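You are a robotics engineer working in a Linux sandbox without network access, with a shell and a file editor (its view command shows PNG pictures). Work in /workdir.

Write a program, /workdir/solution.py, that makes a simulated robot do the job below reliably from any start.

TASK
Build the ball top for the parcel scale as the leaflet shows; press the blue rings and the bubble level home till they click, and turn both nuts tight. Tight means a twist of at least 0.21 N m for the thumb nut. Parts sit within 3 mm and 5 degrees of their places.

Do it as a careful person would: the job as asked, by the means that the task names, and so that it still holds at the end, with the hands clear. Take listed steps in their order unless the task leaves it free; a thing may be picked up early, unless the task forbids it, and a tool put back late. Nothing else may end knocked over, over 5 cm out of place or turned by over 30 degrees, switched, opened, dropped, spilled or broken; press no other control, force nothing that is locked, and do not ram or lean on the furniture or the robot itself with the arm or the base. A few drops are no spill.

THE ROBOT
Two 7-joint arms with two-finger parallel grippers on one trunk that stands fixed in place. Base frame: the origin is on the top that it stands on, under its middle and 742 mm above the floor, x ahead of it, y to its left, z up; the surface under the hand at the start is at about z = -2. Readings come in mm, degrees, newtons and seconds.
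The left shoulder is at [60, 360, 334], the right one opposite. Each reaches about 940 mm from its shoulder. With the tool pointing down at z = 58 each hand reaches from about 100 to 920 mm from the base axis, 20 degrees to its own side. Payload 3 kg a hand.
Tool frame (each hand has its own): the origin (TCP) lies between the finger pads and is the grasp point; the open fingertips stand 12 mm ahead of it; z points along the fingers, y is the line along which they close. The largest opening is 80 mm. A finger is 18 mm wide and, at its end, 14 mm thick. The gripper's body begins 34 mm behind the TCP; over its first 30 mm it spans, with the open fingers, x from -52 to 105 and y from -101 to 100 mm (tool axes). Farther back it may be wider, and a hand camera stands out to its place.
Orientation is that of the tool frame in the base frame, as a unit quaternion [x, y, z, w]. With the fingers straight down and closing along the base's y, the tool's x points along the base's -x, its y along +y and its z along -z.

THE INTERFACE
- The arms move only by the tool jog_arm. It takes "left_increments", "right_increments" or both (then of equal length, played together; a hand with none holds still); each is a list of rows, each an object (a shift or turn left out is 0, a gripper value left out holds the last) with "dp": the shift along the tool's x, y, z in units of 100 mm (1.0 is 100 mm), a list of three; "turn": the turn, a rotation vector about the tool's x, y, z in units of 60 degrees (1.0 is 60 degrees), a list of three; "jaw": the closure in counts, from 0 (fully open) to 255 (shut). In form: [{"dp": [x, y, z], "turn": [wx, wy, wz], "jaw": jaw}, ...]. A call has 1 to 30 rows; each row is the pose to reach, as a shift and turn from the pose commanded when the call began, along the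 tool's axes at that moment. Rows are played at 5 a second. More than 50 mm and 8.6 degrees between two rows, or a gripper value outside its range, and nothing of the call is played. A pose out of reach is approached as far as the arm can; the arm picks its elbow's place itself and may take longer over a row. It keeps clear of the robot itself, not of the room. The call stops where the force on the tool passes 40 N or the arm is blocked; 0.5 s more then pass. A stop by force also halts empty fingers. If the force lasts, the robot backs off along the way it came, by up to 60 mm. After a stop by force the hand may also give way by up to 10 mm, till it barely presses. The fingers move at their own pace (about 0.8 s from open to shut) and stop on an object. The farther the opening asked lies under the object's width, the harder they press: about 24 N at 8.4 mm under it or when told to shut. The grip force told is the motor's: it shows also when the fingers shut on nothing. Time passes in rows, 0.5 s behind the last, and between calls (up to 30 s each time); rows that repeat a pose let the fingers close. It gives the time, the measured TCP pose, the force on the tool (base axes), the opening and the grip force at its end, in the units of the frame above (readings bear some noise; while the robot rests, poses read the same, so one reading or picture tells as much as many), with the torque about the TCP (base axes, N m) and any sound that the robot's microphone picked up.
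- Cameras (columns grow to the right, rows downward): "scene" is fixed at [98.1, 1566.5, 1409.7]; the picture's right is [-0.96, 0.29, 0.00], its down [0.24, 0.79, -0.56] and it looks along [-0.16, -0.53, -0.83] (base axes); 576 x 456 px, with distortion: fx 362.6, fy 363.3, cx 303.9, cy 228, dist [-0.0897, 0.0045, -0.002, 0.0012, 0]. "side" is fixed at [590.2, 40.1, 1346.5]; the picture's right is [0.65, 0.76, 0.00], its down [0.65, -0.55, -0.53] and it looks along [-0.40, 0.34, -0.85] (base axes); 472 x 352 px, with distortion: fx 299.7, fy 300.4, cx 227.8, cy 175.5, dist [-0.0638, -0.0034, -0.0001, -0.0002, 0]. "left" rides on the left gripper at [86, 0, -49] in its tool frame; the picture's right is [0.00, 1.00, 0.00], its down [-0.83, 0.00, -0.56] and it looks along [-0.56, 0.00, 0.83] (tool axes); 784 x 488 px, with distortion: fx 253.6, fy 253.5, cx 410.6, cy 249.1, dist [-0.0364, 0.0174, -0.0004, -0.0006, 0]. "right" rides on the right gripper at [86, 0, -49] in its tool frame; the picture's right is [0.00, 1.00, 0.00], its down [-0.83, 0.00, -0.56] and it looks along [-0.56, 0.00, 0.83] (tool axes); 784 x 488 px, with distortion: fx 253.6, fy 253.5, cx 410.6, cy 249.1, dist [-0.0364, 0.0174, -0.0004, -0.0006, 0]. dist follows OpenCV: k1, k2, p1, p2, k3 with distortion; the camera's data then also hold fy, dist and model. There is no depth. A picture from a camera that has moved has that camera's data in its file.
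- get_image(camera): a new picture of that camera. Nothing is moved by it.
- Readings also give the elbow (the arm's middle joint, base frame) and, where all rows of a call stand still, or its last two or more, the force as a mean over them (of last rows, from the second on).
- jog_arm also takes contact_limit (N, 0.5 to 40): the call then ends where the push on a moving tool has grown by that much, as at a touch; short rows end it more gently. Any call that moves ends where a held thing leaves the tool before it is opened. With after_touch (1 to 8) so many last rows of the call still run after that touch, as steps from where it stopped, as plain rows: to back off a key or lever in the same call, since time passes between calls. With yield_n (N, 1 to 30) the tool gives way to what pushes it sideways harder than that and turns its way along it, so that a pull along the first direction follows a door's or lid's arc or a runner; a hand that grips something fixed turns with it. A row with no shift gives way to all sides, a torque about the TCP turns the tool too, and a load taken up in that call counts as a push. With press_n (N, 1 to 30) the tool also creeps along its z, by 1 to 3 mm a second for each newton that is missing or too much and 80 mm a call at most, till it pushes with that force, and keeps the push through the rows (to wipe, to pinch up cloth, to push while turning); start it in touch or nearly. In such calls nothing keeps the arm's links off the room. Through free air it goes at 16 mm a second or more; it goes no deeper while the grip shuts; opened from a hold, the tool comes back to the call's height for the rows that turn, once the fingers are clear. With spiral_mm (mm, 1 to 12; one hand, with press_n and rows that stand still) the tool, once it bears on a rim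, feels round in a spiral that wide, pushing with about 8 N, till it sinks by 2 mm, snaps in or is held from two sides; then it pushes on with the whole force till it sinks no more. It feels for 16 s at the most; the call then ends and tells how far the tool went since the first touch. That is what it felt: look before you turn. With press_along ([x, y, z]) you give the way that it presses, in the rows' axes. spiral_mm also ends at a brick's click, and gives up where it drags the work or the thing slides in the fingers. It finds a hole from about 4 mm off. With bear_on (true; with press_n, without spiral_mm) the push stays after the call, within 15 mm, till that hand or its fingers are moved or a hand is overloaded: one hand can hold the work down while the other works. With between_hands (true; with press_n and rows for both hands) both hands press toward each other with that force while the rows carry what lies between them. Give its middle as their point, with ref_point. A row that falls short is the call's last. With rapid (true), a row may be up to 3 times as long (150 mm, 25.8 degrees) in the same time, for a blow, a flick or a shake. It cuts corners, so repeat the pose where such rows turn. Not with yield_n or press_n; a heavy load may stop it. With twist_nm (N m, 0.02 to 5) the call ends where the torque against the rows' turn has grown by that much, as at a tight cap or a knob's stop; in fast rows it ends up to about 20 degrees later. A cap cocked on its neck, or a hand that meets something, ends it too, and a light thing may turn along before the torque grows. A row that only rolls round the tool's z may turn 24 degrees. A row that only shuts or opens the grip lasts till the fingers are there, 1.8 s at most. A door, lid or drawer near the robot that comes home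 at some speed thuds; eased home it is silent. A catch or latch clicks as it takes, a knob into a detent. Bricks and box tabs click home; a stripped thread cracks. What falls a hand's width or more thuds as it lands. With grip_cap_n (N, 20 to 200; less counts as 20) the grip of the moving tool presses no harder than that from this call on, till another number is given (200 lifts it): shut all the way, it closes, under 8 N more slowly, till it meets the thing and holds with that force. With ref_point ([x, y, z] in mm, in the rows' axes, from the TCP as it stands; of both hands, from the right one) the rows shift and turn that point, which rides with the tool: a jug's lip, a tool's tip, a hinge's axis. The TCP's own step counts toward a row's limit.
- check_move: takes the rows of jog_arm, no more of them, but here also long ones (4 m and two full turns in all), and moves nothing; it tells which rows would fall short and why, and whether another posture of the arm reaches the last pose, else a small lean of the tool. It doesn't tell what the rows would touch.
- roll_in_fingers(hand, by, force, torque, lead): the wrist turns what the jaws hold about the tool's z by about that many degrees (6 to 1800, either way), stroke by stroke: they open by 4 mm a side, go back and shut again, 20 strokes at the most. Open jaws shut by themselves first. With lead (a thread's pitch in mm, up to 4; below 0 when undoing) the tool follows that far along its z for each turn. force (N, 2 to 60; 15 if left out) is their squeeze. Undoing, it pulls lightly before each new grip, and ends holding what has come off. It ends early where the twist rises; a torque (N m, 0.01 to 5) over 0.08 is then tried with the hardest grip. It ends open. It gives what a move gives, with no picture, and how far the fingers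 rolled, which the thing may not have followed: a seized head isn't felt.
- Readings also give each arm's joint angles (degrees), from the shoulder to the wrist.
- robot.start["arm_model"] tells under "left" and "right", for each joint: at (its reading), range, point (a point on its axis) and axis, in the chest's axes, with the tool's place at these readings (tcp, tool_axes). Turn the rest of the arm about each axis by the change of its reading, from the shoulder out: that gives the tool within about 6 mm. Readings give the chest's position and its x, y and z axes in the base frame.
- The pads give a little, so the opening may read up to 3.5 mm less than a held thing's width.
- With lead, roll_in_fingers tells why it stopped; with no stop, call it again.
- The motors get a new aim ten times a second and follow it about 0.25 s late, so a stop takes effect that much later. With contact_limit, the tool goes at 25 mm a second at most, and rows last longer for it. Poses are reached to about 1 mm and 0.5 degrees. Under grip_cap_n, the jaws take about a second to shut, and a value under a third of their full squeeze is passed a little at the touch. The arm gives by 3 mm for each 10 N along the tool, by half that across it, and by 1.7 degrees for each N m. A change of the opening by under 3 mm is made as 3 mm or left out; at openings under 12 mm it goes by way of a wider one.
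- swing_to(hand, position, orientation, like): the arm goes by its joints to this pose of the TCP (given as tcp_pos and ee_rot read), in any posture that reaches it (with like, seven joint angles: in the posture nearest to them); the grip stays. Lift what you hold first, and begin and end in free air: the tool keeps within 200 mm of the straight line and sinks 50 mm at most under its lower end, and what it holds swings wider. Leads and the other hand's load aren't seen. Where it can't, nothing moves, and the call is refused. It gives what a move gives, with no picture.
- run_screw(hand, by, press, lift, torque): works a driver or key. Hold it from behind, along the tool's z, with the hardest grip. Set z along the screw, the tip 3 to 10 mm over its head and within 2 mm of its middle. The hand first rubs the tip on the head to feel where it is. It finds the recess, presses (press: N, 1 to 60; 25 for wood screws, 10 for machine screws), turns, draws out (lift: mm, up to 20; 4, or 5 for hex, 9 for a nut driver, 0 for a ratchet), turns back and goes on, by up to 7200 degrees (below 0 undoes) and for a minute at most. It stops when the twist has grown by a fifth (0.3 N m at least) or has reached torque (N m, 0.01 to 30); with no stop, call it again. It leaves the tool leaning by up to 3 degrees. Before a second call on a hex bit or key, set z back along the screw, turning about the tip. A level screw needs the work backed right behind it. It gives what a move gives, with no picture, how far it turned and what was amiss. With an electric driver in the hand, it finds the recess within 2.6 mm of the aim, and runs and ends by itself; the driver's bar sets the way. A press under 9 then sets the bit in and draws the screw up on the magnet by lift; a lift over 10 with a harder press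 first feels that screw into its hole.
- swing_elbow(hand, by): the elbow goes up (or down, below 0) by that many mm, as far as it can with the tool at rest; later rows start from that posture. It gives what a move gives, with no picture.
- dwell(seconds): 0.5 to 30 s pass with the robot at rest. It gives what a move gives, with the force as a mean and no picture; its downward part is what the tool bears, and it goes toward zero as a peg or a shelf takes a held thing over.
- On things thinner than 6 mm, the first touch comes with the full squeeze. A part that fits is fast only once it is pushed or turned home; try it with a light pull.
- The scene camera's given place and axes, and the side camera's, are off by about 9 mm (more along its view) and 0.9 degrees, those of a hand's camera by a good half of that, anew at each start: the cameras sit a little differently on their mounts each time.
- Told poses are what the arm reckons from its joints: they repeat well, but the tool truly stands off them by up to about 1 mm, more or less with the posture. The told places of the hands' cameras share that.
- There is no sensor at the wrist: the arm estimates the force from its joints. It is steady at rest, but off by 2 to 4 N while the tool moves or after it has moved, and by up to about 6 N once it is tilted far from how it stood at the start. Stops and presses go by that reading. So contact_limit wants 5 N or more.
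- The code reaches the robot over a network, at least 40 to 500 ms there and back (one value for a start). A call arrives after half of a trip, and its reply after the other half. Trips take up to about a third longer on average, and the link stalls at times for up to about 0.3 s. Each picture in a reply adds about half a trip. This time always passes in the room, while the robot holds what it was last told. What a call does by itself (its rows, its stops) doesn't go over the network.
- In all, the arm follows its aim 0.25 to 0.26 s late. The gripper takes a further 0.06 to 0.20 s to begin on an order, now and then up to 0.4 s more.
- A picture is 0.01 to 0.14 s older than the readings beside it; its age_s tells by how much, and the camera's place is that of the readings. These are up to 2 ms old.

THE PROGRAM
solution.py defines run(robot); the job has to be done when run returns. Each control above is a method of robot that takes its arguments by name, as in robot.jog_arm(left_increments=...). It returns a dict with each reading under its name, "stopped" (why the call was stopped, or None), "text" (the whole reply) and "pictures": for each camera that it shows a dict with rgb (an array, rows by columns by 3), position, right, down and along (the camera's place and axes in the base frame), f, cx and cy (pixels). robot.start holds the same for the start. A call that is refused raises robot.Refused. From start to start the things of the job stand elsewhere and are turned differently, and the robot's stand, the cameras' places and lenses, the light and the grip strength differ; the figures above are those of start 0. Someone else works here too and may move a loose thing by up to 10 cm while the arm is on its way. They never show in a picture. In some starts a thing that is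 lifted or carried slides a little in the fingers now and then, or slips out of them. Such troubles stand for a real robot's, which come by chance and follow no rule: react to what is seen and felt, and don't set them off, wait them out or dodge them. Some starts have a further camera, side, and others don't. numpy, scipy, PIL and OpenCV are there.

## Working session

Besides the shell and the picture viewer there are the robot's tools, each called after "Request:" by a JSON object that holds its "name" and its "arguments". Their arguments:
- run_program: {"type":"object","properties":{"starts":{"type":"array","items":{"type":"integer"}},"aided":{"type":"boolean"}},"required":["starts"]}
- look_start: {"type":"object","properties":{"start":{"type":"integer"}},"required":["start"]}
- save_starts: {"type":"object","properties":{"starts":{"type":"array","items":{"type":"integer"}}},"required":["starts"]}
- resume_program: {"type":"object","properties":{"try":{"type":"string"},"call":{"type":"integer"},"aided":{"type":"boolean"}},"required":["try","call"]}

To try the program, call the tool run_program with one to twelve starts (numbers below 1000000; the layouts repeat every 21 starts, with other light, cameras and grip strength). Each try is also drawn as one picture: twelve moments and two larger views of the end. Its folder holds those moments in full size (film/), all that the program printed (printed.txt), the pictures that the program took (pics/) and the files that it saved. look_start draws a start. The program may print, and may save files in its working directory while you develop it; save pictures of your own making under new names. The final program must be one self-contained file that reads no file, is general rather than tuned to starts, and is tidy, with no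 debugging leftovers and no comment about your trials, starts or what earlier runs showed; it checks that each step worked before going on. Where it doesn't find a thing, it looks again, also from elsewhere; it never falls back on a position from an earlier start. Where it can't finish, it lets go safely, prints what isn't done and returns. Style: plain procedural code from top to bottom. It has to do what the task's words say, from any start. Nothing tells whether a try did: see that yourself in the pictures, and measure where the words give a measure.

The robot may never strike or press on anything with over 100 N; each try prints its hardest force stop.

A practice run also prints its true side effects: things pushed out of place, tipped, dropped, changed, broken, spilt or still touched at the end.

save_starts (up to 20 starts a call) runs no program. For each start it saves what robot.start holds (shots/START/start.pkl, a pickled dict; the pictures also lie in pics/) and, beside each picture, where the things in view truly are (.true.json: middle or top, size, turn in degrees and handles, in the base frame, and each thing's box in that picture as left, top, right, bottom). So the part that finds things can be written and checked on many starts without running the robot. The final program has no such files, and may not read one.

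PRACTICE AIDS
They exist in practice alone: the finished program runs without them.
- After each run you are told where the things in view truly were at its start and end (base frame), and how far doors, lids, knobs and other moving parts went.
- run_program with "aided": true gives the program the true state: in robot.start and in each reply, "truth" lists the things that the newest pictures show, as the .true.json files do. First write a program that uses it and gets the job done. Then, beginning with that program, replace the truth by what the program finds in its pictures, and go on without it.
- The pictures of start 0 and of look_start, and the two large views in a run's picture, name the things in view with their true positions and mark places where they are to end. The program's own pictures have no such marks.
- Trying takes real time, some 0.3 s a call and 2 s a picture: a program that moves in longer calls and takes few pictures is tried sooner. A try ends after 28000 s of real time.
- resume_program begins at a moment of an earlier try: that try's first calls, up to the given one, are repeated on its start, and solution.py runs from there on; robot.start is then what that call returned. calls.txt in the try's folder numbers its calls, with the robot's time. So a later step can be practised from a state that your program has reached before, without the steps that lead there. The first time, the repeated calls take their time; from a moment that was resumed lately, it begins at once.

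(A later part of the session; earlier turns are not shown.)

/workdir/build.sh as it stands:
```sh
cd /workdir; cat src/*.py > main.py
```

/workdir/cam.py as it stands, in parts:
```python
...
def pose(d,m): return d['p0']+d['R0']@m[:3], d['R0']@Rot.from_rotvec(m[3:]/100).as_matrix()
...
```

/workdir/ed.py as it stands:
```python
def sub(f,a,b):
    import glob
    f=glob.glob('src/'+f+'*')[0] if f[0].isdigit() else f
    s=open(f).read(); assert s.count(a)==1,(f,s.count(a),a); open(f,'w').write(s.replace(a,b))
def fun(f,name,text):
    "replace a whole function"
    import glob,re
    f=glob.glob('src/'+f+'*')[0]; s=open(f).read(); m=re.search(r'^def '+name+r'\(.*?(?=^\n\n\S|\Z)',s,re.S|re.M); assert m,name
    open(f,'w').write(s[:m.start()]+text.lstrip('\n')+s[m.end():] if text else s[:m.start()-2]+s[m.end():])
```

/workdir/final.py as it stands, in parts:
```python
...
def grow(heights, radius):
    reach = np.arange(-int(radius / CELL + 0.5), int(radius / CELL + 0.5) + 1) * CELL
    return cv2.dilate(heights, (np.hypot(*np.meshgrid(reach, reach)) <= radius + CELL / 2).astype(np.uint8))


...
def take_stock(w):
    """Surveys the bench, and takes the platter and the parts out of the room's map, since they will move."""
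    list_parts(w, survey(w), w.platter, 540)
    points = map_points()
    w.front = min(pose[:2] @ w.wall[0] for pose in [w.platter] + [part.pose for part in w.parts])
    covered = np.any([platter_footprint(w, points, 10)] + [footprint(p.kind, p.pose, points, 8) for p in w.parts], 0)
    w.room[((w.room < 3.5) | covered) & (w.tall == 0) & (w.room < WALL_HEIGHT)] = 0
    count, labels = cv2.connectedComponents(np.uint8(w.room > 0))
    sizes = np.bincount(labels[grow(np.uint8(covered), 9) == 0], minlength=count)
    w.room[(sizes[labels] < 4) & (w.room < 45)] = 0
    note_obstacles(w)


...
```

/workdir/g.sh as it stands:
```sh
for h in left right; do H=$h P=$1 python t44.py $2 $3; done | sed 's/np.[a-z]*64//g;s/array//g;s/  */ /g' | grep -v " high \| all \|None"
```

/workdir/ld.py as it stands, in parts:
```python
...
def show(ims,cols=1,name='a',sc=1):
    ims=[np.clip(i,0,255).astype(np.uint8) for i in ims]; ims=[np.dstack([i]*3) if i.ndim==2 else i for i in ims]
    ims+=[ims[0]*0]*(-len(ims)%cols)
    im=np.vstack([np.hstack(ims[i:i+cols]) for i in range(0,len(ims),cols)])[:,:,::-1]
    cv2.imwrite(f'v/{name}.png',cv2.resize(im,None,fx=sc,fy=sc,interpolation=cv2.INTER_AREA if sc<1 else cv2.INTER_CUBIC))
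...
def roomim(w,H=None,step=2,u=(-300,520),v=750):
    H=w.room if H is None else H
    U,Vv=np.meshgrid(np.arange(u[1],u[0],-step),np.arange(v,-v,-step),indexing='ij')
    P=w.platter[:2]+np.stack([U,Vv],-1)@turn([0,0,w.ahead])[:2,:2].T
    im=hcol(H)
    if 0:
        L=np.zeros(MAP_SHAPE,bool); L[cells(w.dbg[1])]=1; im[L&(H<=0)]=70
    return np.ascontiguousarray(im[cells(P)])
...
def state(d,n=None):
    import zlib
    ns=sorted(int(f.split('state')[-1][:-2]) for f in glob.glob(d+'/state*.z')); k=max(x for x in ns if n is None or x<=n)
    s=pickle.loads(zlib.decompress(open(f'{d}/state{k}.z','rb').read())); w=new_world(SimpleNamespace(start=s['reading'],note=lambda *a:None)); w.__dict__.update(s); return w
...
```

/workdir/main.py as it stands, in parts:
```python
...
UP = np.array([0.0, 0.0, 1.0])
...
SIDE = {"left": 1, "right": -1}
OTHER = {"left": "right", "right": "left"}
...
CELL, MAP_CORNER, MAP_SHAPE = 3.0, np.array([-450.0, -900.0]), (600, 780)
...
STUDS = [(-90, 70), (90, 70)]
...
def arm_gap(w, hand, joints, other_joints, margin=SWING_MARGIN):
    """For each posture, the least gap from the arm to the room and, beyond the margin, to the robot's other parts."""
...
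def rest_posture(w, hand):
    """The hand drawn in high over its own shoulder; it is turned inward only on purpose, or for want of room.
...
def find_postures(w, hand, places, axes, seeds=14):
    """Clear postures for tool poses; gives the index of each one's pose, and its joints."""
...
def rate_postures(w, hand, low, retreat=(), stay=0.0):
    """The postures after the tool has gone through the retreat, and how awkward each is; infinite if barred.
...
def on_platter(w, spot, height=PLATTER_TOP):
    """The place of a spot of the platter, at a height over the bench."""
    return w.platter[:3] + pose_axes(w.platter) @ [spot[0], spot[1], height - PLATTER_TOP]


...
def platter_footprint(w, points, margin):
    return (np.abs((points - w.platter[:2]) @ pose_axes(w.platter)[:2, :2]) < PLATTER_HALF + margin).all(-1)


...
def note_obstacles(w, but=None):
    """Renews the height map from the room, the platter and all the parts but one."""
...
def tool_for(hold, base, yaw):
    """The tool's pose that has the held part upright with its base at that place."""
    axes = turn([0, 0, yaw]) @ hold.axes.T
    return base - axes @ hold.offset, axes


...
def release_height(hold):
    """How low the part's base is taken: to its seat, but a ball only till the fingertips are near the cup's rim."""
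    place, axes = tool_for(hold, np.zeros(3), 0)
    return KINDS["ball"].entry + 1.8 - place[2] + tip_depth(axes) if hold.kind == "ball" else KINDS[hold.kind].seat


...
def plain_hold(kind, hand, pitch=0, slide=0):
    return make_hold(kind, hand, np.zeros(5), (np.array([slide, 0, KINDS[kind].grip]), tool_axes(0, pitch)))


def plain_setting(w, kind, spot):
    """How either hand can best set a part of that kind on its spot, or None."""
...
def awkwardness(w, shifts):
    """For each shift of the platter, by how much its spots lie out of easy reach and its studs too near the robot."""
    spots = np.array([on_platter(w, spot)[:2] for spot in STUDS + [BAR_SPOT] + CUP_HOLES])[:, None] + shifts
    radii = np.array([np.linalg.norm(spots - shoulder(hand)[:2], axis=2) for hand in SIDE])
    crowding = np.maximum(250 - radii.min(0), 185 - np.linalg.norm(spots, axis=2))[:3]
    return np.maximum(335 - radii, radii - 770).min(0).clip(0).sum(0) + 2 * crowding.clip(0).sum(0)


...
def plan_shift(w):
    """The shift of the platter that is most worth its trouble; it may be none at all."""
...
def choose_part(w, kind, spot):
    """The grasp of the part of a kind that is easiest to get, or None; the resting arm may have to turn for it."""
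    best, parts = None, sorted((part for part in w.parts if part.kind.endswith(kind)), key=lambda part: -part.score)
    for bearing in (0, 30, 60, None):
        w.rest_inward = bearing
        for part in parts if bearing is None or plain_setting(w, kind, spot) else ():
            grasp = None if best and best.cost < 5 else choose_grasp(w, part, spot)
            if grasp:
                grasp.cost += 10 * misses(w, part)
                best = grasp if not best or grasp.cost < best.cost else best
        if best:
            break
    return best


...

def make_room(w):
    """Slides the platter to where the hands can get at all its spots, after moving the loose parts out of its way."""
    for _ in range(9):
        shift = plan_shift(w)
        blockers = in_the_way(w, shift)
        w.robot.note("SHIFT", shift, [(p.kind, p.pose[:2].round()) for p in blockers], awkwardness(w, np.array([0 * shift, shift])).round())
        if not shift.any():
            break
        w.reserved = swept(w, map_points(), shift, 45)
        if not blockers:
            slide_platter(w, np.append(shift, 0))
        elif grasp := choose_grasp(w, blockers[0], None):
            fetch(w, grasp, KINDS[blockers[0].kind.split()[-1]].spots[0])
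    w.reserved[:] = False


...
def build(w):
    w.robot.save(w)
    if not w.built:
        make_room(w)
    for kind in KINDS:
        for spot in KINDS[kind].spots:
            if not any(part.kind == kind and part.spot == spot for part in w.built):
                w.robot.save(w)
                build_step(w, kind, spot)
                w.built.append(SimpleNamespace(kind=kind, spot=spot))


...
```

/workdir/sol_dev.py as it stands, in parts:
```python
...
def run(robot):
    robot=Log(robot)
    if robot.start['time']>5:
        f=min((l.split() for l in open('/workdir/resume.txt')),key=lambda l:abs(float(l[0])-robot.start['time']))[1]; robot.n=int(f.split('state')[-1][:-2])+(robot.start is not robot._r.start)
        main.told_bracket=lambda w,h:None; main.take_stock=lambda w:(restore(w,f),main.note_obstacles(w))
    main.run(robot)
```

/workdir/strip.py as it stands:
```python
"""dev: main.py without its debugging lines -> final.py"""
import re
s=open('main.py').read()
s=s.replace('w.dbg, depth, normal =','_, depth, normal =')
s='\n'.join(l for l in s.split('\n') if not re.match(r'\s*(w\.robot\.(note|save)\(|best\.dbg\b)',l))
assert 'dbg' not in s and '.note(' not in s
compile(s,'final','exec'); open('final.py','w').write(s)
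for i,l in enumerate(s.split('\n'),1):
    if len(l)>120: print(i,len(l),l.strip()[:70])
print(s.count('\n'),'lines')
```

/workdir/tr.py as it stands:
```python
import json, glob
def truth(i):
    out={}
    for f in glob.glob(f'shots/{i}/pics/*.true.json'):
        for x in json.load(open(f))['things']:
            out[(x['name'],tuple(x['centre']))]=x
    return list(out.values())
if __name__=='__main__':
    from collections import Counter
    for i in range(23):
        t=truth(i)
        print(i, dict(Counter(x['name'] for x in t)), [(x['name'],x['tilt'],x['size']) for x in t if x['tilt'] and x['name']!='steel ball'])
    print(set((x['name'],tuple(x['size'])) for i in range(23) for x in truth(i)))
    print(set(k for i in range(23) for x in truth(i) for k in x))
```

Request:
{"name": "resume_program", "arguments": {"try": "029_start7", "call": 435, "aided": true}}

```text
start 7: the program ran to its end; ended at 1126 s after 162 calls; force stops 0; side effects: none; picture: runs/038_start7/film.png
truly, at the start (base frame, mm): ball top platter middle [316.0, 138.0, 28.0], turned -84.0 degrees; ball cup middle [302.0, 379.0, 10.0], turned -149.0 degrees; steel ball middle [400.0, -76.0, 7.0], turned -34.0 degrees; ball cup middle [165.0, 219.0, 10.0], turned 13.0 degrees; steel ball middle [160.0, 60.0, 7.0], turned -69.0 degrees; ball cup middle [185.0, 404.0, 10.0], turned -67.0 degrees; steel ball middle [440.0, -146.0, 7.0], turned 17.0 degrees; ball cup middle [370.0, 427.0, 10.0], turned -60.0 degrees; steel ball middle [285.0, -99.0, 7.0], turned 110.0 degrees; ball cup middle [501.0, 405.0, 10.0], turned -4.0 degrees; steel ball middle [575.0, -170.0, 7.0], turned 62.0 degrees; stop bar middle [448.0, 320.0, 7.0], turned -85.0 degrees;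 retaining ring middle [139.0, 118.0, 0.0], turned -66.0 degrees; retaining ring middle [343.0, -127.0, 0.0], turned -100.0 degrees; retaining ring middle [117.0, -11.0, 0.0], turned 131.0 degrees; retaining ring middle [162.0, -163.0, 0.0], turned 155.0 degrees
truly, at the end (base frame, mm): ball top platter middle [316.0, 138.0, 28.0], turned -84.0 degrees; ball cup middle [328.0, 220.0, 20.0], turned -143.0 degrees; steel ball middle [328.0, 220.0, 33.0], turned 133.0 degrees; ball cup middle [255.0, 213.0, 20.0], turned 28.0 degrees; steel ball middle [272.0, 53.0, 33.0], turned -54.0 degrees; ball cup middle [272.0, 53.0, 20.0], turned 168.0 degrees; steel ball middle [344.0, 61.0, 33.0], turned -155.0 degrees; ball cup middle [344.0, 61.0, 20.0], turned -161.0 degrees; steel ball middle [308.0, 137.0, 33.0], turned 105.0 degrees; ball cup middle [308.0, 137.0, 20.0], turned -37.0 degrees; steel ball middle [256.0, 213.0, 33.0], turned 121.0 degrees; stop bar middle [386.0, 145.0, 37.0], turned -84.0 degrees; retaining ring middle [344.0, 61.0, 33.0], turned 49.0 degrees; retaining ring middle [255.0, 213.0, 33.0], turned -93.0 degrees; retaining ring middle [272.0, 53.0, 33.0], turned 167.0 degrees; retaining ring middle [328.0, 220.0, 33.0], turned -48.0 degrees
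The ball top is built.
```

Request:
{"name": "resume_program", "arguments": {"try": "029_start15", "call": 110, "aided": true}}

```text
start 15: the program ran to its end; ended at 1173 s after 522 calls; force stops 1, the hardest at 48 N; side effects: none; picture: runs/039_start15/film.png
truly, at the start (base frame, mm): ball top platter middle [491.0, 444.0, 27.0], turned -120.0 degrees; ball cup middle [412.0, 698.0, 9.0], turned 72.0 degrees; steel ball middle [694.0, 638.0, 6.0], turned 142.0 degrees; ball cup middle [451.0, 817.0, 9.0], turned -48.0 degrees; steel ball middle [663.0, 360.0, 6.0], turned 151.0 degrees; ball cup middle [647.0, 680.0, 9.0], turned -149.0 degrees; steel ball middle [437.0, 228.0, 6.0], turned 89.0 degrees; ball cup middle [580.0, 689.0, 9.0], turned -32.0 degrees; steel ball middle [476.0, 32.0, 6.0], turned -4.0 degrees; ball cup middle [654.0, 563.0, 9.0], turned 164.0 degrees; steel ball middle [287.0, 228.0, 6.0], turned -25.0 degrees; stop bar middle [727.0, 573.0, 6.0], turned -116.0 degrees; retaining ring middle [308.0, 423.0, -1.0], turned -160.0 degrees; retaining ring middle [209.0, 242.0, -1.0], turned 28.0 degrees; retaining ring middle [384.0, 566.0, -1.0], turned 10.0 degrees; retaining ring middle [611.0, 48.0, -1.0], turned -130.0 degrees
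truly, at the end (base frame, mm): ball top platter middle [491.0, 445.0, 27.0], turned -121.0 degrees; ball cup middle [487.0, 540.0, 19.0], turned -172.0 degrees; steel ball middle [485.0, 449.0, 32.0], turned 66.0 degrees; ball cup middle [484.0, 449.0, 19.0], turned -120.0 degrees; steel ball middle [406.0, 402.0, 32.0], turned 11.0 degrees; ball cup middle [406.0, 402.0, 19.0], turned -126.0 degrees; steel ball middle [549.0, 504.0, 32.0], turned -90.0 degrees; ball cup middle [468.0, 365.0, 19.0], turned 162.0 degrees; ball cup middle [549.0, 504.0, 19.0], turned 97.0 degrees; steel ball middle [468.0, 365.0, 32.0], turned 106.0 degrees; stop bar middle [551.0, 410.0, 36.0], turned -121.0 degrees; retaining ring middle [484.0, 449.0, 32.0], turned 179.0 degrees; retaining ring middle [487.0, 540.0, 32.0], turned -68.0 degrees; retaining ring middle [549.0, 504.0, 32.0], turned 167.0 degrees; retaining ring middle [406.0, 402.0, 32.0], turned 93.0 degrees; retaining ring middle [468.0, 365.0, 32.0], turned 47.0 degrees
The ball top is built.
```

```bash
cd /workdir; python sm.py 037 038 039 | cut -c1-900; head -40 runs/037_start68/log.txt | sed -e 's/np.[a-z]*64//g' -e 's/  */ /g' | cut -c1-200
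```

```text
037_start68 |nu~|nu~|nu~|nu~|nu~|nu~ looka(0.0) looke|nu~|nu~|nu~ looka(0.0) looke|nu~
038_start7 |ba FAIL@431 looka|ba|nu 2290:T0.06 2320:T-0.11|nu 2110:T-0.29 2140:T-0.19
039_start15 |cu FAIL@106 looka|cu|cu|cu|Fc-24~|cu|ba|ba|ba|ba(0.46)|ba-12(0.59)|ri HIT@334|ri|ri12|ri-12s|ri|les|ba|nu 300:T0.02 900:T-0.01 2440:T-0.32 2470:T-0.32|nu 1800:F-0.32 2130:T-0.18 2160:T-0.21
saved 644
saved 644
STEP nut (90, 70) [370.2 606.2 -5.1] left 10.5 False 41.0 pitch 0 [ 0 0 18 0 30] 0 [(5), (5)] [ 0. 0. 80.]
645 1243s/4 swing r [441.5 -63. 465.7] F [-3 1 -1] Mz -0.03 op 38.5 q [ 49 -13 -15 113 9 82 -11] dq 1
646 1245s/5 swing r [ 274. -360.7 672.4] F [-4 2 -1] Mz -0.02 op 38.5 q [ 0 -45 0 105 0 120 0] dq 0
647 1246s/6 jog_a l [274. 360. 672.2] F [ 1 4 -1] Mz 0.04 op 40.6 q [ 0 -45 0 105 0 120 0] 
648 1247s/6 swing l [420.1 420.3 549.7] F [0 2 1] Mz -0.07 op 40.6 q [-10 -32 0 118 0 95 20] dq 0
649 1249s/7 swing l [481.9 506.7 390.6] F [-1 0 -1] Mz 0.17 op 40.6 q [-18 -20 -1 131 0 69 41] dq 1
650 1250s/8 swing l [457.7 579.2 228.2] F [-2 1 0] Mz 0.01 op 40.6 q [-25 -7 -4 144 0 43 61] dq 4
651 1252s/8 swing l [369.6 606.2 92.9] F [ 0 2 -1] Mz 0.06 op 40.6 q [-39 6 1 157 1 18 80] dq 1
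652 pic 0 left
 seen again nut 0.67 0.78 [-0.2 -0.2 -0. ]
653 1253s/10 jog_a l [369.8 606. 46.1] F [ 0 2 -1] Mz 0.16 op 40.6 q [-39 15 0 155 1 10 80] 
654 1254s/10 jog_a l [369.8 606.1 39.1] F [0 1 0] Mz 0.16 op 40.6 q [-38 16 0 155 1 8 81] 
655 1256s/11 jog_a l conta=6 [370.1 606.2 13. ] F [ 0 2 -1] Mz 0.18 op 40.6 q [-38 22 0 154 2 4 80] 
656 1258s/12 jog_a l [370.1 606.1 12.8] F [0 3 1] Mz 0.12 op 27.6 q [-37 22 -1 154 1 4 81] 
657 1260s/15 jog_a l [369.7 605.9 92.9] F [1 1 0] Mz -0.11 op 27.6 q [-34 5 -4 157 0 18 82] 
658 1261s/17 swing l [466.4 600.8 93.4] F [0 2 1] Mz 0.0 op 27.6 q [-29 14 -1 143 1 23 89] dq 1
659 1263s/18 jog_a l [466.4 600.9 28.5] F [-2 2 1] Mz 0.17 op 27.6 q [-29 25 -1 141 2 14 88] 
660 1265s/20 jog_a l conta=6 [465.9 600.6 12.6] F [-1 2 1] Mz 0.07 op 27.6 q [-29 28 -1 140 2 12 88] stopped in row 9 (left hand): F changed by as much as was asked; cp now lies on the row's line, as 
661 1266s/21 jog_a l [465.8 600.7 12.6] F [-1 2 0] Mz 0.07 op 37.4 q [-29 28 -1 140 2 12 88] 
662 1268s/22 jog_a l [466.1 601.2 93.4] F [1 1 0] Mz -0.08 op 37.4 q [-28 14 -3 143 2 23 88] 
STEP nut (90, 70) [466. 600.6 -5.6] left 10.1 False 41.0 pitch 0 [ 0 0 18 0 0] 0 [(5), (5)] [ 0. 0. 80.]
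663 1272s/25 jog_a l [466.1 601.2 93. ] F [ 1 1 -1] Mz -0.06 op 41.5 q [-28 14 -3 143 2 23 88] 
664 1272s/26 swing l [466.1 601.2 93. ] F [1 1 0] Mz -0.06 op 41.5 q [-28 14 -3 143 2 23 88] dq 3
665 pic 1 left
 seen again nut 0.67 0.84 [-0.2 -0.1 -0. ]
666 1274s/27 jog_a l [465.6 600.7 46.7] F [-1 0 -2] Mz 0.09 op 41.5 q [-30 22 -1 142 1 17 89] 
667 1275s/27 jog_a l [466.4 600.3 38.6] F [-1 2 -1] Mz 0.15 op 41.5 q [-30 23 -1 141 1 16 89] 
668 1277s/28 jog_a l conta=6 [466.1 600. 11.9] F [ 0 1 -1] Mz 0.22 op 41.5 q [-30 28 -1 140 2 12 88] 
669 1279s/29 jog_a l [466. 600. 11.9] F [ 0 1 -1] Mz 0.23 op 27.4 q [-30 28 -1 140 2 12 88] 
670 1281s/31 jog_a l [466.2 600.1 92.8] F [-2 2 0] Mz -0.09 op 27.4 q [-28 14 -2 143 1 23 89] 
671 1283s/33 swing l [466.2 600.4 93.1] F [-1 3 0] Mz 0.07 op 27.4 q [-29 14 -1 143 1 23 59] dq 1
672 1284s/35 jog_a l [466.7 600.5 28.2] F [ 0 -1 0] Mz 0.24 op 27.4 q [-29 25 -1 141 2 14 58] 
673 1287s/37 jog_a l conta=6 [466.3 600.5 12. ] F [-1 2 3] Mz 0.02 op 27.4 q [-30 28 -1 140 3 13 58] stopped in row 9 (left hand): F changed by as much as was asked; cp now lies on the row's line, as 
674 1288s/38 jog_a l [466.3 600.5 12. ] F [0 1 3] Mz -0.07 op 37.4 q [-30 28 -1 140 2 13 57] 
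675 1290s/39 jog_a l [465.8 600. 92.7] F [ 0 2 -1] Mz -0.02 op 37.4 q [-28 14 -2 143 2 23 58] 
STEP nut (90, 70) [466.3 601. -5.6] left 20.1 False 41.0 pitch 0 [ 0 0 18 0 0] 0 [(5), (5)] [ 0. 0. 80.]
676 1293s/42 jog_a l [466. 600.1 92.8] F [ 0 3 -1] Mz -0.06 op 41.3 q [-28 14 -2 143 2 23 58] 
677 1294s/42 swing l [466.8 601.2 92.8] F [ 0 2 -1] Mz -0.19 op 41.3 q [-28 14 -2 143 2 23 58] dq 3
```

```bash
cd /workdir && cat > t63.py <<'E'
from ld import *
w=state('runs/036_start68',644); note_obstacles(w); print(w.platter,w.main,[(p.kind,p.pose) for p in w.parts])
w.dead_ends={h:[] for h in SIDE}
spot=STUDS[1]; print(on_platter(w,spot))
for b in (0,20,30,40,50,60,-90,-120,-150):
    w.rest_inward=b; hand='right'
    hold=plain_hold('nut',hand)
    yaws=np.arange(0,360,10); base=on_platter(w,spot,release_height(hold))
    places,axes=map(np.array,zip(*(tool_for(hold,base,w.platter[3]+y) for y in yaws)))
    idx,low=find_postures(w,hand,places[2:12],axes[2:12]); print(b,len(idx),end=' ')
    if len(idx):
        hi,c=rate_postures(w,hand,low,np.linspace(0,61*UP,4)[1:],2); print(np.sort(c)[:3],arm_gap(w,hand,hi,rest_posture(w,OTHER[hand])).max().round(),end=' ')
    p=plain_setting(w,'nut',spot); print(p and (p.hand,p.cost,p.joints))
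E
python t63.py
```

```text
[316.38 225.78  24.41  92.39  -0.  ] left [('nut', array([370.22, 606.15,  -5.12,  89.84,   0.  ]))]
[242.69 312.78  24.41]
0 0 None
20 28 [inf inf inf] -24.0 None
30 101 [inf inf inf] -10.0 ('right', np.float64(2.78952001885082), array([  49.91,   44.34,   30.54,   90.32,  -26.51,   52.7 , -112.78]))
40 113 [1.35 1.39  inf] 3.0 None
50 101 [1.3  1.32 1.37] 4.0 ('right', np.float64(2.358309829674601), array([ 64.45,  40.28,  12.4 ,  91.17, -10.49,  49.69, -61.58]))
60 93 [inf inf inf] -5.0 None
-90 0 None
-120 96 [inf inf inf] -46.0 None
-150 65 [inf inf inf] -38.0 None
```

```bash
cd /workdir && cat > t68.py <<'E'
from ld import *
ims=[]
for d in sys.argv[1:]:
    d='runs/'+d
    ns=sorted(int(f.split('state')[-1][:-2]) for f in glob.glob(d+'/state*.z'))
    w=state(d,ns[0]); note_obstacles(w); s=plan_shift(w); print(d,w.platter,s,awkwardness(w,np.array([s*0,s,s+[0,-40],s+[0,-80]])))
    n,lab,st,cen=cv2.connectedComponentsWithStats(np.uint8(w.room>0))
    for k in range(1,n):
        p=MAP_CORNER+CELL*cen[k][::-1]; near=min(w.parts,key=lambda q:np.linalg.norm(q.pose[:2]-p)); dist=np.linalg.norm(near.pose[:2]-p)
        if st[k,4]<80 and (dist<45 or platter_footprint(w,p,120)): print('  ',p.round(),st[k,4],round(float(w.room[lab==k].max())),near.kind,round(dist),end=';')
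    print()
    ims.append(roomim(w,w.hand_maps[0]-2.5,step=2,u=(-250,330),v=600))
show(ims,2)
E
python t68.py 036_start68 032_start47 036_start30 036_start79 032_start50 036_start9
```

```text
runs/036_start68 [269.27 380.69  25.33  90.97  -0.  ] [  50. -160.] [752.27 139.67  83.12  42.67]
   [131. 261.] 44 10 ring 108;   [109. 451.] 8 9 cup 77;   [144. 449.] 34 10 cup 74;   [160. 350.] 17 11 cup 174;   [162. 237.] 7 5 ring 97;   [159. 368.] 5 7 cup 155;   [158. 404.] 28 5 cup 120;   [284.  82.] 10 10 ball 29;   [298.  70.] 4 4 ball 36;   [447. 348.] 39 13 ball 28;
runs/032_start47 [272.13 380.26  23.92  90.97  -0.  ] [  10. -260.] [735.4   73.53  13.61   0.  ]
   [132. 261.] 21 5 ring 109;   [151. 444.] 45 11 cup 79;   [141. 355.] 9 6 cup 167;   [163. 286.] 9 6 ring 148;   [162. 323.] 16 12 ring 173;   [160. 399.] 7 6 cup 124;   [165. 355.] 15 10 cup 169;   [377. 324.] 51 24 level 97;
runs/036_start30 [243.6  140.32  26.86 276.2    0.  ] [0. 0.] [0. 0. 0. 0.]
   [ 43. 266.] 49 8 cup 84;   [ 46. 280.] 4 13 cup 97;   [123.  44.] 51 21 ring 71;   [114. 261.] 7 5 cup 114;   [120. 448.] 20 8 level 27;   [136. 348.] 6 8 cup 44;   [159. 272.] 7 8 cup 77;   [160. 292.] 8 8 cup 68;   [160. 320.] 7 9 cup 58;   [194. 411.] 4 8 cup 42;   [251. 344.] 4 8 cup 42;   [260. 333.] 6 9 cup 40;   [272.  -7.] 8 8 ball 47;   [296. -87.] 4 15 ring 71;   [342. 176.] 46 21 ball 51;   [401. 158.] 5 7 ball 96;
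runs/036_start79 [329.03 298.24  25.85 269.44   0.  ] [0. 0.] [23.1 23.1  0.   0. ]
   [111. 262.] 14 8 nut 34;   [157. 235.] 5 7 ring 44;   [161. 301.] 15 9 nut 30;   [460. 268.] 75 16 ball 56;
runs/032_start50 [284.41  96.3   22.42 167.81  -0.  ] [0. 0.] [0.   0.   6.43 0.7 ]
   [ 43. -32.] 15 13 ring 91;   [49.  1.] 36 54 ring 122;   [432. 120.] 29 15 ball 104;   [437. 150.] 13 7 ball 99;   [471. -28.] 75 19 ball 55;   [479.  84.] 67 18 ball 58;
runs/036_start9 [511.62 484.85  23.8  231.1   -0.  ] [0. 0.] [0. 0. 0. 0.]
   [572. 611.] 46 30 cup 47;
```

View /workdir/v/a.png

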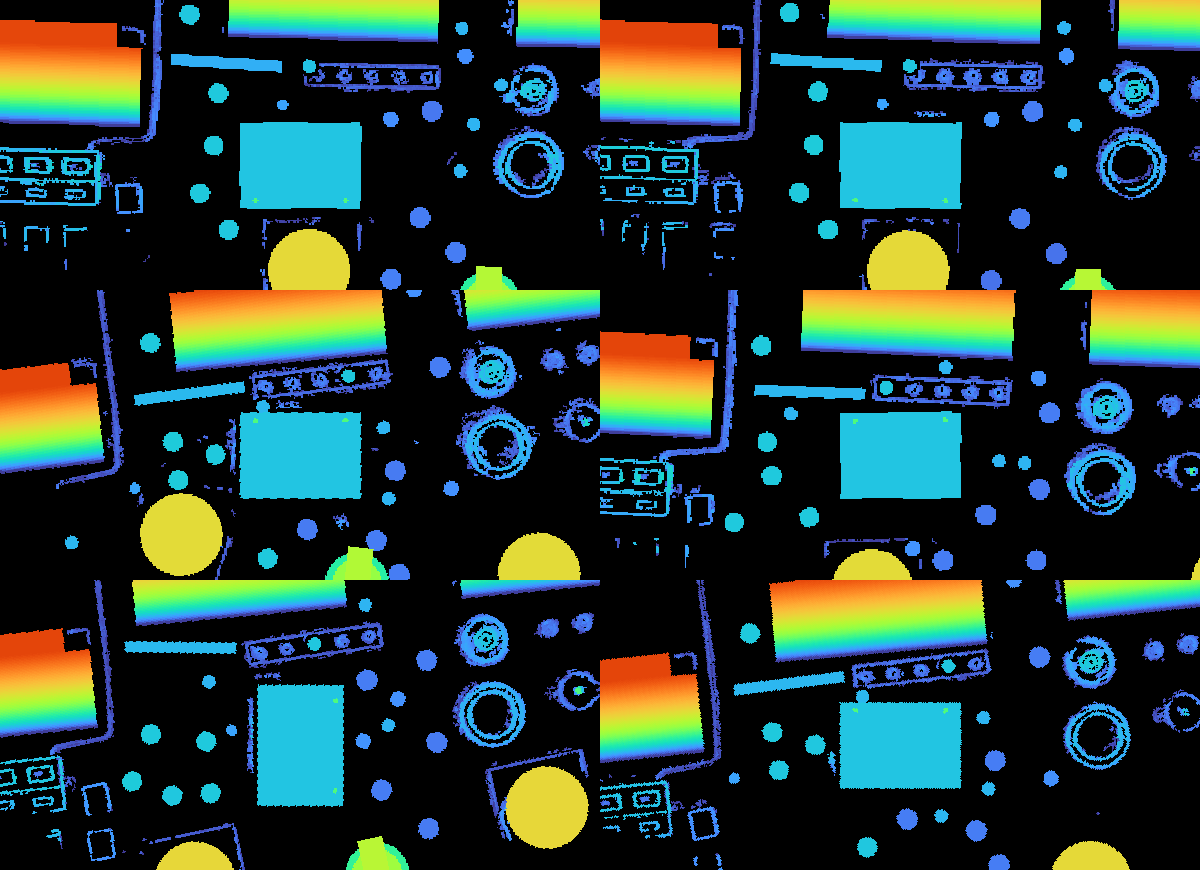

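```bash
cd /workdir && python - <<'E'
from ed import *
sub('90','grow(np.uint8(covered), 9) == 0','grow(np.uint8(covered), 24) == 0')
sub('90','for bearing in (0, 30, 60, None):','for bearing in (0, 45, None):')
sub('90','''    if not w.built:
        make_room(w)''','''    make_room(w)''')
sub('sol_dev.py',"    main.run(robot)","        mr=main.make_room; main.make_room=lambda w:w.built or mr(w)\n    main.run(robot)")
E
sh build.sh; python strip.py; cp sol_dev.py solution.py; cat sol_dev.py; wc final.py; grep -n "note(\|dbg\|save(" final.py
```

```text
372 124 if not room[1] or (room < np.where(np.abs(joints[:, None] - ends).max(
2060 lines
import sys,os; sys.path.insert(0,'/workdir')
import main
from log import Log,restore
def run(robot):
    robot=Log(robot)
    if robot.start['time']>5:
        f=min((l.split() for l in open('/workdir/resume.txt')),key=lambda l:abs(float(l[0])-robot.start['time']))[1]; robot.n=int(f.split('state')[-1][:-2])+(robot.start is not robot._r.start)
        main.told_bracket=lambda w,h:None; main.take_stock=lambda w:(restore(w,f),main.note_obstacles(w))
        mr=main.make_room; main.make_room=lambda w:w.built or mr(w)
    main.run(robot)
  2060  13746 104141 final.py
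```

Request:
{"name": "run_program", "arguments": {"starts": [22,23,69,33,35,39], "aided": true}}

```text
start 22: the program ran to its end; ended at 1044 s after 600 calls; force stops 1, the hardest at 54 N; side effects: none; picture: runs/040_start22/film.png
truly, at the start (base frame, mm): ball top platter middle [405.0, 521.0, 27.0], turned -101.0 degrees; ball cup middle [260.0, 491.0, 10.0], turned -15.0 degrees; steel ball middle [428.0, 734.0, 6.0], turned 107.0 degrees; ball cup middle [206.0, 679.0, 10.0], turned 63.0 degrees; steel ball middle [431.0, 292.0, 6.0], turned -121.0 degrees; ball cup middle [293.0, 788.0, 10.0], turned 128.0 degrees; steel ball middle [284.0, 561.0, 6.0], turned 81.0 degrees; ball cup middle [361.0, 785.0, 10.0], turned 97.0 degrees; steel ball middle [515.0, 192.0, 6.0], turned 163.0 degrees; ball cup middle [592.0, 649.0, 10.0], turned -136.0 degrees; steel ball middle [511.0, 244.0, 6.0], turned 163.0 degrees; stop bar middle [639.0, 723.0, 7.0], turned 176.0 degrees; retaining ring middle [279.0, 363.0, 0.0], turned 88.0 degrees; retaining ring middle [283.0, 262.0, 0.0], turned -3.0 degrees; retaining ring middle [354.0, 327.0, 0.0], turned 60.0 degrees; retaining ring middle [178.0, 457.0, 0.0], turned 115.0 degrees
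truly, at the end (base frame, mm): ball top platter middle [404.0, 522.0, 27.0], turned -101.0 degrees; ball cup middle [339.0, 452.0, 20.0], turned -175.0 degrees; steel ball middle [440.0, 597.0, 32.0], turned 87.0 degrees; ball cup middle [439.0, 597.0, 20.0], turned 44.0 degrees; steel ball middle [368.0, 610.0, 32.0], turned 25.0 degrees; ball cup middle [368.0, 610.0, 20.0], turned -111.0 degrees; steel ball middle [409.0, 440.0, 32.0], turned -135.0 degrees; ball cup middle [409.0, 439.0, 20.0], turned 27.0 degrees; steel ball middle [396.0, 523.0, 32.0], turned 176.0 degrees; ball cup middle [397.0, 523.0, 20.0], turned 175.0 degrees; steel ball middle [339.0, 452.0, 32.0], turned -107.0 degrees; stop bar middle [473.0, 509.0, 37.0], turned 80.0 degrees; retaining ring middle [397.0, 523.0, 33.0], turned -122.0 degrees; retaining ring middle [409.0, 439.0, 33.0], turned -83.0 degrees; retaining ring middle [439.0, 597.0, 33.0], turned 79.0 degrees; retaining ring middle [368.0, 610.0, 33.0], turned 20.0 degrees
The ball top is built.

start 23: the program ran to its end; ended at 1080 s after 645 calls; force stops 2, the hardest at 59 N; side effects: none; picture: runs/040_start23/film.png
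truly, at the start (base frame, mm): ball top platter middle [468.0, 410.0, 28.0], turned -123.0 degrees; ball cup middle [598.0, 682.0, 11.0], turned 50.0 degrees; steel ball middle [613.0, 314.0, 7.0], turned -81.0 degrees; ball cup middle [331.0, 621.0, 11.0], turned 155.0 degrees; steel ball middle [389.0, 150.0, 7.0], turned -153.0 degrees; ball cup middle [573.0, 560.0, 11.0], turned 94.0 degrees; steel ball middle [485.0, 16.0, 7.0], turned 86.0 degrees; ball cup middle [402.0, 601.0, 11.0], turned 90.0 degrees; steel ball middle [519.0, 597.0, 7.0], turned -129.0 degrees; ball cup middle [270.0, 517.0, 11.0], turned 61.0 degrees; steel ball middle [482.0, 177.0, 14.0], turned 58.0 degrees; stop bar middle [701.0, 524.0, 8.0], turned -123.0 degrees; retaining ring middle [218.0, 410.0, 1.0], turned -25.0 degrees; retaining ring middle [433.0, 101.0, 1.0], turned 90.0 degrees; retaining ring middle [275.0, 287.0, 1.0], turned 52.0 degrees; retaining ring middle [364.0, 246.0, 1.0], turned -28.0 degrees
truly, at the end (base frame, mm): ball top platter middle [468.0, 410.0, 28.0], turned -123.0 degrees; ball cup middle [469.0, 506.0, 21.0], turned -146.0 degrees; steel ball middle [382.0, 371.0, 33.0], turned -176.0 degrees; ball cup middle [381.0, 371.0, 21.0], turned -78.0 degrees; steel ball middle [462.0, 415.0, 33.0], turned -68.0 degrees; ball cup middle [462.0, 415.0, 21.0], turned 50.0 degrees; steel ball middle [469.0, 506.0, 33.0], turned -138.0 degrees; ball cup middle [442.0, 332.0, 21.0], turned 4.0 degrees; steel ball middle [442.0, 332.0, 33.0], turned 125.0 degrees; ball cup middle [529.0, 467.0, 21.0], turned -52.0 degrees; steel ball middle [529.0, 467.0, 33.0], turned 133.0 degrees; stop bar middle [527.0, 372.0, 38.0], turned -123.0 degrees;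 retaining ring middle [381.0, 371.0, 34.0], turned -8.0 degrees; retaining ring middle [462.0, 415.0, 34.0], turned 108.0 degrees; retaining ring middle [469.0, 506.0, 34.0], turned -92.0 degrees; retaining ring middle [529.0, 467.0, 34.0], turned 172.0 degrees
Not finished: no nut is in sight and in reach. Not fitted: 1 x nut

start 69: the program ran to its end; ended at 1041 s after 573 calls; force stops 1, the hardest at 62 N; side effects: none; picture: runs/040_start69/film.png
truly, at the start (base frame, mm): ball top platter middle [462.0, 488.0, 28.0], turned 53.0 degrees; ball cup middle [572.0, 658.0, 10.0], turned 4.0 degrees; steel ball middle [586.0, 373.0, 12.0], turned 59.0 degrees; ball cup middle [592.0, 805.0, 10.0], turned 20.0 degrees; steel ball middle [558.0, 138.0, 7.0], turned -138.0 degrees; ball cup middle [439.0, 794.0, 10.0], turned 84.0 degrees; steel ball middle [399.0, 666.0, 7.0], turned 168.0 degrees; ball cup middle [507.0, 743.0, 10.0], turned 80.0 degrees; steel ball middle [507.0, 671.0, 7.0], turned -7.0 degrees; ball cup middle [704.0, 577.0, 10.0], turned 111.0 degrees; steel ball middle [511.0, 209.0, 7.0], turned -46.0 degrees; stop bar middle [813.0, 616.0, 7.0], turned -47.0 degrees; retaining ring middle [333.0, 567.0, 0.0], turned 66.0 degrees; retaining ring middle [361.0, 325.0, 0.0], turned -83.0 degrees; retaining ring middle [647.0, 523.0, 0.0], turned -162.0 degrees; retaining ring middle [425.0, 291.0, 0.0], turned 133.0 degrees
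truly, at the end (base frame, mm): ball top platter middle [461.0, 488.0, 28.0], turned 54.0 degrees; ball cup middle [492.0, 564.0, 20.0], turned -165.0 degrees; steel ball middle [456.0, 392.0, 33.0], turned -17.0 degrees; ball cup middle [398.0, 435.0, 20.0], turned -46.0 degrees; steel ball middle [550.0, 521.0, 33.0], turned -5.0 degrees; ball cup middle [455.0, 392.0, 20.0], turned -2.0 degrees; steel ball middle [398.0, 435.0, 33.0], turned 17.0 degrees; ball cup middle [550.0, 521.0, 20.0], turned 135.0 degrees; steel ball middle [492.0, 564.0, 33.0], turned 120.0 degrees; ball cup middle [467.0, 484.0, 20.0], turned 85.0 degrees; steel ball middle [467.0, 484.0, 33.0], turned -42.0 degrees; stop bar middle [405.0, 530.0, 37.0], turned -126.0 degrees; retaining ring middle [467.0, 484.0, 33.0], turned 29.0 degrees; retaining ring middle [492.0, 564.0, 33.0], turned -31.0 degrees; retaining ring middle [455.0, 392.0, 33.0], turned 99.0 degrees; retaining ring middle [398.0, 435.0, 33.0], turned -45.0 degrees
The ball top is built.

start 33: the program ran to its end; ended at 1164 s after 647 calls; force stops 1, the hardest at 53 N; side effects: none; picture: runs/040_start33/film.png
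truly, at the start (base frame, mm): ball top platter middle [410.0, 675.0, 32.0], turned -100.0 degrees; ball cup middle [291.0, 932.0, 14.0], turned -144.0 degrees; steel ball middle [225.0, 821.0, 11.0], turned -119.0 degrees; ball cup middle [401.0, 897.0, 14.0], turned -23.0 degrees; steel ball middle [231.0, 591.0, 11.0], turned -38.0 degrees; ball cup middle [512.0, 987.0, 14.0], turned -116.0 degrees; steel ball middle [613.0, 633.0, 11.0], turned 56.0 degrees; ball cup middle [474.0, 836.0, 14.0], turned 134.0 degrees; steel ball middle [581.0, 571.0, 11.0], turned 99.0 degrees; ball cup middle [199.0, 720.0, 14.0], turned -139.0 degrees; steel ball middle [591.0, 353.0, 11.0], turned -67.0 degrees; stop bar middle [587.0, 839.0, 11.0], turned -94.0 degrees; retaining ring middle [251.0, 424.0, 4.0], turned -122.0 degrees; retaining ring middle [277.0, 719.0, 4.0], turned 34.0 degrees; retaining ring middle [253.0, 515.0, 4.0], turned 23.0 degrees; retaining ring middle [420.0, 390.0, 4.0], turned 48.0 degrees
truly, at the end (base frame, mm): ball top platter middle [410.0, 675.0, 32.0], turned -101.0 degrees; ball cup middle [415.0, 592.0, 24.0], turned 25.0 degrees; steel ball middle [445.0, 750.0, 37.0], turned 1.0 degrees; ball cup middle [345.0, 606.0, 24.0], turned 135.0 degrees; steel ball middle [402.0, 677.0, 37.0], turned 178.0 degrees; ball cup middle [373.0, 763.0, 24.0], turned 84.0 degrees; steel ball middle [345.0, 606.0, 37.0], turned -63.0 degrees; ball cup middle [402.0, 677.0, 24.0], turned 104.0 degrees; steel ball middle [373.0, 764.0, 37.0], turned -151.0 degrees; ball cup middle [445.0, 750.0, 24.0], turned -70.0 degrees; steel ball middle [416.0, 592.0, 37.0], turned -178.0 degrees; stop bar middle [479.0, 662.0, 41.0], turned -101.0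 degrees; retaining ring middle [345.0, 606.0, 37.0], turned -122.0 degrees; retaining ring middle [445.0, 750.0, 37.0], turned 63.0 degrees; retaining ring middle [373.0, 763.0, 37.0], turned -147.0 degrees; retaining ring middle [415.0, 592.0, 37.0], turned 38.0 degrees
The ball top is built.

start 35: the program ran to its end; ended at 1115 s after 658 calls; force stops 0; side effects: none; picture: runs/040_start35/film.png
truly, at the start (base frame, mm): ball top platter middle [338.0, 203.0, 29.0], turned -101.0 degrees; ball cup middle [426.0, 466.0, 11.0], turned 160.0 degrees; steel ball middle [433.0, -60.0, 8.0], turned 149.0 degrees; ball cup middle [428.0, 533.0, 11.0], turned 74.0 degrees; steel ball middle [486.0, 224.0, 14.0], turned 160.0 degrees; ball cup middle [478.0, 395.0, 11.0], turned -99.0 degrees; ball cup middle [503.0, 515.0, 11.0], turned 25.0 degrees; steel ball middle [484.0, 167.0, 17.0], turned -24.0 degrees; stop bar middle [554.0, 410.0, 8.0], turned -96.0 degrees; retaining ring middle [249.0, 35.0, 1.0], turned 54.0 degrees; retaining ring middle [217.0, -30.0, 1.0], turned 131.0 degrees; retaining ring middle [159.0, 45.0, 1.0], turned 21.0 degrees; retaining ring middle [204.0, 274.0, 1.0], turned -155.0 degrees; retaining ring middle [320.0, 6.0, 1.0], turned 94.0 degrees; bubble level middle [619.0, 434.0, 5.0], turned -95.0 degrees; thumb nut middle [340.0, -59.0, 3.0], turned 66.0 degrees
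truly, at the end (base frame, mm): ball top platter middle [337.0, 203.0, 29.0], turned -101.0 degrees; ball cup middle [271.0, 135.0, 21.0], turned 88.0 degrees; steel ball middle [329.0, 204.0, 34.0], turned -129.0 degrees; ball cup middle [341.0, 121.0, 21.0], turned 49.0 degrees; steel ball middle [301.0, 292.0, 34.0], turned -101.0 degrees; ball cup middle [329.0, 204.0, 21.0], turned 72.0 degrees; steel ball middle [372.0, 278.0, 34.0], turned -155.0 degrees; ball cup middle [302.0, 292.0, 21.0], turned -8.0 degrees; steel ball middle [341.0, 121.0, 34.0], turned 176.0 degrees; steel ball middle [271.0, 135.0, 34.0], turned 173.0 degrees; stop bar middle [406.0, 190.0, 38.0], turned 79.0 degrees; retaining ring middle [329.0, 204.0, 34.0], turned -80.0 degrees; retaining ring middle [372.0, 278.0, 34.0], turned -87.0 degrees; retaining ring middle [302.0, 292.0, 34.0], turned -62.0 degrees; retaining ring middle [271.0, 135.0, 34.0], turned -128.0 degrees; retaining ring middle [341.0, 121.0, 34.0], turned 69.0 degrees
The ball top is built.

start 39: the program ran to its end; ended at 1032 s after 597 calls; force stops 0; side effects: none; picture: runs/040_start39/film.png
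truly, at the start (base frame, mm): ball top platter middle [351.0, 279.0, 29.0], turned -101.0 degrees; ball cup middle [515.0, 426.0, 12.0], turned -48.0 degrees; steel ball middle [455.0, 23.0, 8.0], turned 92.0 degrees; ball cup middle [147.0, 481.0, 12.0], turned -146.0 degrees; ball cup middle [382.0, 480.0, 12.0], turned -125.0 degrees; steel ball middle [555.0, 277.0, 8.0], turned 8.0 degrees; ball cup middle [219.0, 444.0, 12.0], turned -16.0 degrees; steel ball middle [378.0, 100.0, 8.0], turned -28.0 degrees; ball cup middle [314.0, 503.0, 12.0], turned 171.0 degrees; stop bar middle [549.0, 517.0, 9.0], turned 169.0 degrees; retaining ring middle [548.0, -48.0, 1.0], turned 62.0 degrees; retaining ring middle [253.0, 56.0, 1.0], turned 172.0 degrees; retaining ring middle [225.0, 306.0, 1.0], turned 176.0 degrees; retaining ring middle [196.0, 162.0, 1.0], turned -36.0 degrees; retaining ring middle [322.0, 28.0, 1.0], turned 156.0 degrees; bubble level middle [405.0, 557.0, 6.0], turned 72.0 degrees
truly, at the end (base frame, mm): ball top platter middle [351.0, 280.0, 29.0], turned -100.0 degrees; ball cup middle [343.0, 282.0, 22.0], turned -60.0 degrees; steel ball middle [384.0, 355.0, 34.0], turned -120.0 degrees; ball cup middle [284.0, 210.0, 22.0], turned 172.0 degrees; steel ball middle [343.0, 281.0, 34.0], turned -80.0 degrees; ball cup middle [385.0, 355.0, 22.0], turned -50.0 degrees; steel ball middle [284.0, 210.0, 34.0], turned -153.0 degrees; ball cup middle [314.0, 368.0, 22.0], turned -114.0 degrees; steel ball middle [356.0, 197.0, 34.0], turned -120.0 degrees; ball cup middle [356.0, 198.0, 22.0], turned -1.0 degrees; steel ball middle [314.0, 368.0, 34.0], turned -64.0 degrees; stop bar middle [419.0, 266.0, 39.0], turned 80.0 degrees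; retaining ring middle [314.0, 368.0, 35.0], turned -173.0 degrees; retaining ring middle [385.0, 355.0, 35.0], turned -129.0 degrees; retaining ring middle [284.0, 210.0, 35.0], turned 164.0 degrees; retaining ring middle [343.0, 282.0, 35.0], turned 24.0 degrees
The ball top is built.
```

```bash
cd /workdir; python sm.py 040 | cut -c1-700; grep -n "STEP nut" runs/040_start23/log.txt | cut -c1-100; tail -75 runs/040_start23/log.txt | grep -v " swing l.*dq [0-9]*$\| pic " | sed -e 's/np.[a-z]*64//g' -e 's/  */ /g' | cut -c1-220
```

```text
040_start22  SHIFT [0. 0.]|cu|cu|cu|cu|cu12|ba|ba|ba|ba|ba|ri FAIL@275 looka|ri HIT@305|ri|ri-12|ri-12|ri-12|le|ba|nu 2110:T0.0 2140:T-0.02|nu 280:T-0.01 2090:T0.01 2430:T-0.25 2460:T-0.26
040_start23  SHIFT [0. 0.]|cus|cu|cu|cu|cu|ba held[1 0 2 0 0]|ba|ba|ba|ba|ri HIT@287|ri|ri HIT@328|ri|ri-12|les|ba|nu 2100:T-0.12 2130:T-0.12|nu SLIP@505 THUD@505 FAIL@505 looka looka(0.0) looke looka(0.0) looke
040_start33  SHIFT [0. 0.]|cu|cu FAIL@108 looka|cu SLIP@127 FAIL@128 looka looka(0.17)|cu|cu|cu|Fc-24~|cu held[ 0 0 -2 0 0]|ba|ba|ba|ba|ba-12|ri|ri|ri HIT@409|ri|ri-12|le|ba|nu 2110:T-0.28 2140:T-0.18|nu 2100:T-0.13 2450:T-0.05 2480:T-0.24(0.58)
040_start35  SHIFT [0. 0.]|cu|cu|cu|cu|cu12 FAIL@167 looka|cus|ba|ba|ba|ba|ba24|ba24|ba12 FAIL@291 looka looka(-0.02)|ba|ri|ri|ri|riR|ri-12|le|ba held[ 1 0 -3 0 0]s|nu 2110:T-0.13 2140:T-0.22|nu 2110:T-0.32 2140:T-0.24
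040_start39  SHIFT [0. 0.]|cu|cus|cu|cu-12|cu-12|ba|ba|ba|baR-12(0.54)|ba-12|ri|ri|riR|ri|ri-12 held[-1 0 -2 0 0]|le|ba|nu 2090:T-0.1 2120:T-0.1|nu 2090:T-0.06 2120:F0.42
040_start69  SHIFT [0. 0.]|cu|cus|cus|cu|cu|ba|ba|ba|ba|ba12|ri|ri|ri|ri HIT@356|ri|le|bas|nu 2140:T-0.22 2460:T0.06 2490:T0.03|nu 2100:T-0.17 2130:T-0.19(0.52)
636:STEP nut (-90, 70) [294.9 172.   -5.1] left 3.7 True 41.0 pitch 0 [  0   0  18   0 230] 0 [np.in
718:STEP nut (90, 70) [527.6  61.   -5.5] left 3.5 True 41.0 pitch 0 [ 0  0 18  0  3] 0 [np.int64(4)
 platter 0.89 [-0.1 -0.1 -0.3 0. ]
 looked everywhere 20 ['nut'] []
576 988s/1130 jog_a l [845.3 506.2 326.3] F [-1 0 -1] Mz -0.07 op 80.0 q [ -8 53 1 41 -14 81 -113] 
 platter 0.94 [ 0.1 0.3 0.3 -0. ]
 looked about 5 ['nut'] []
 check nut (90, 70) 0.0
590 1008s/1145 jog_a l [460.5 376.4 229.7] F [-1 1 0] Mz -0.13 op 80.0 q [ -4 -16 0 152 6 45 70] 
 platter 0.9 [-0.1 -0.3 -0.3 0. ]
 looked everywhere 20 ['nut'] []
```

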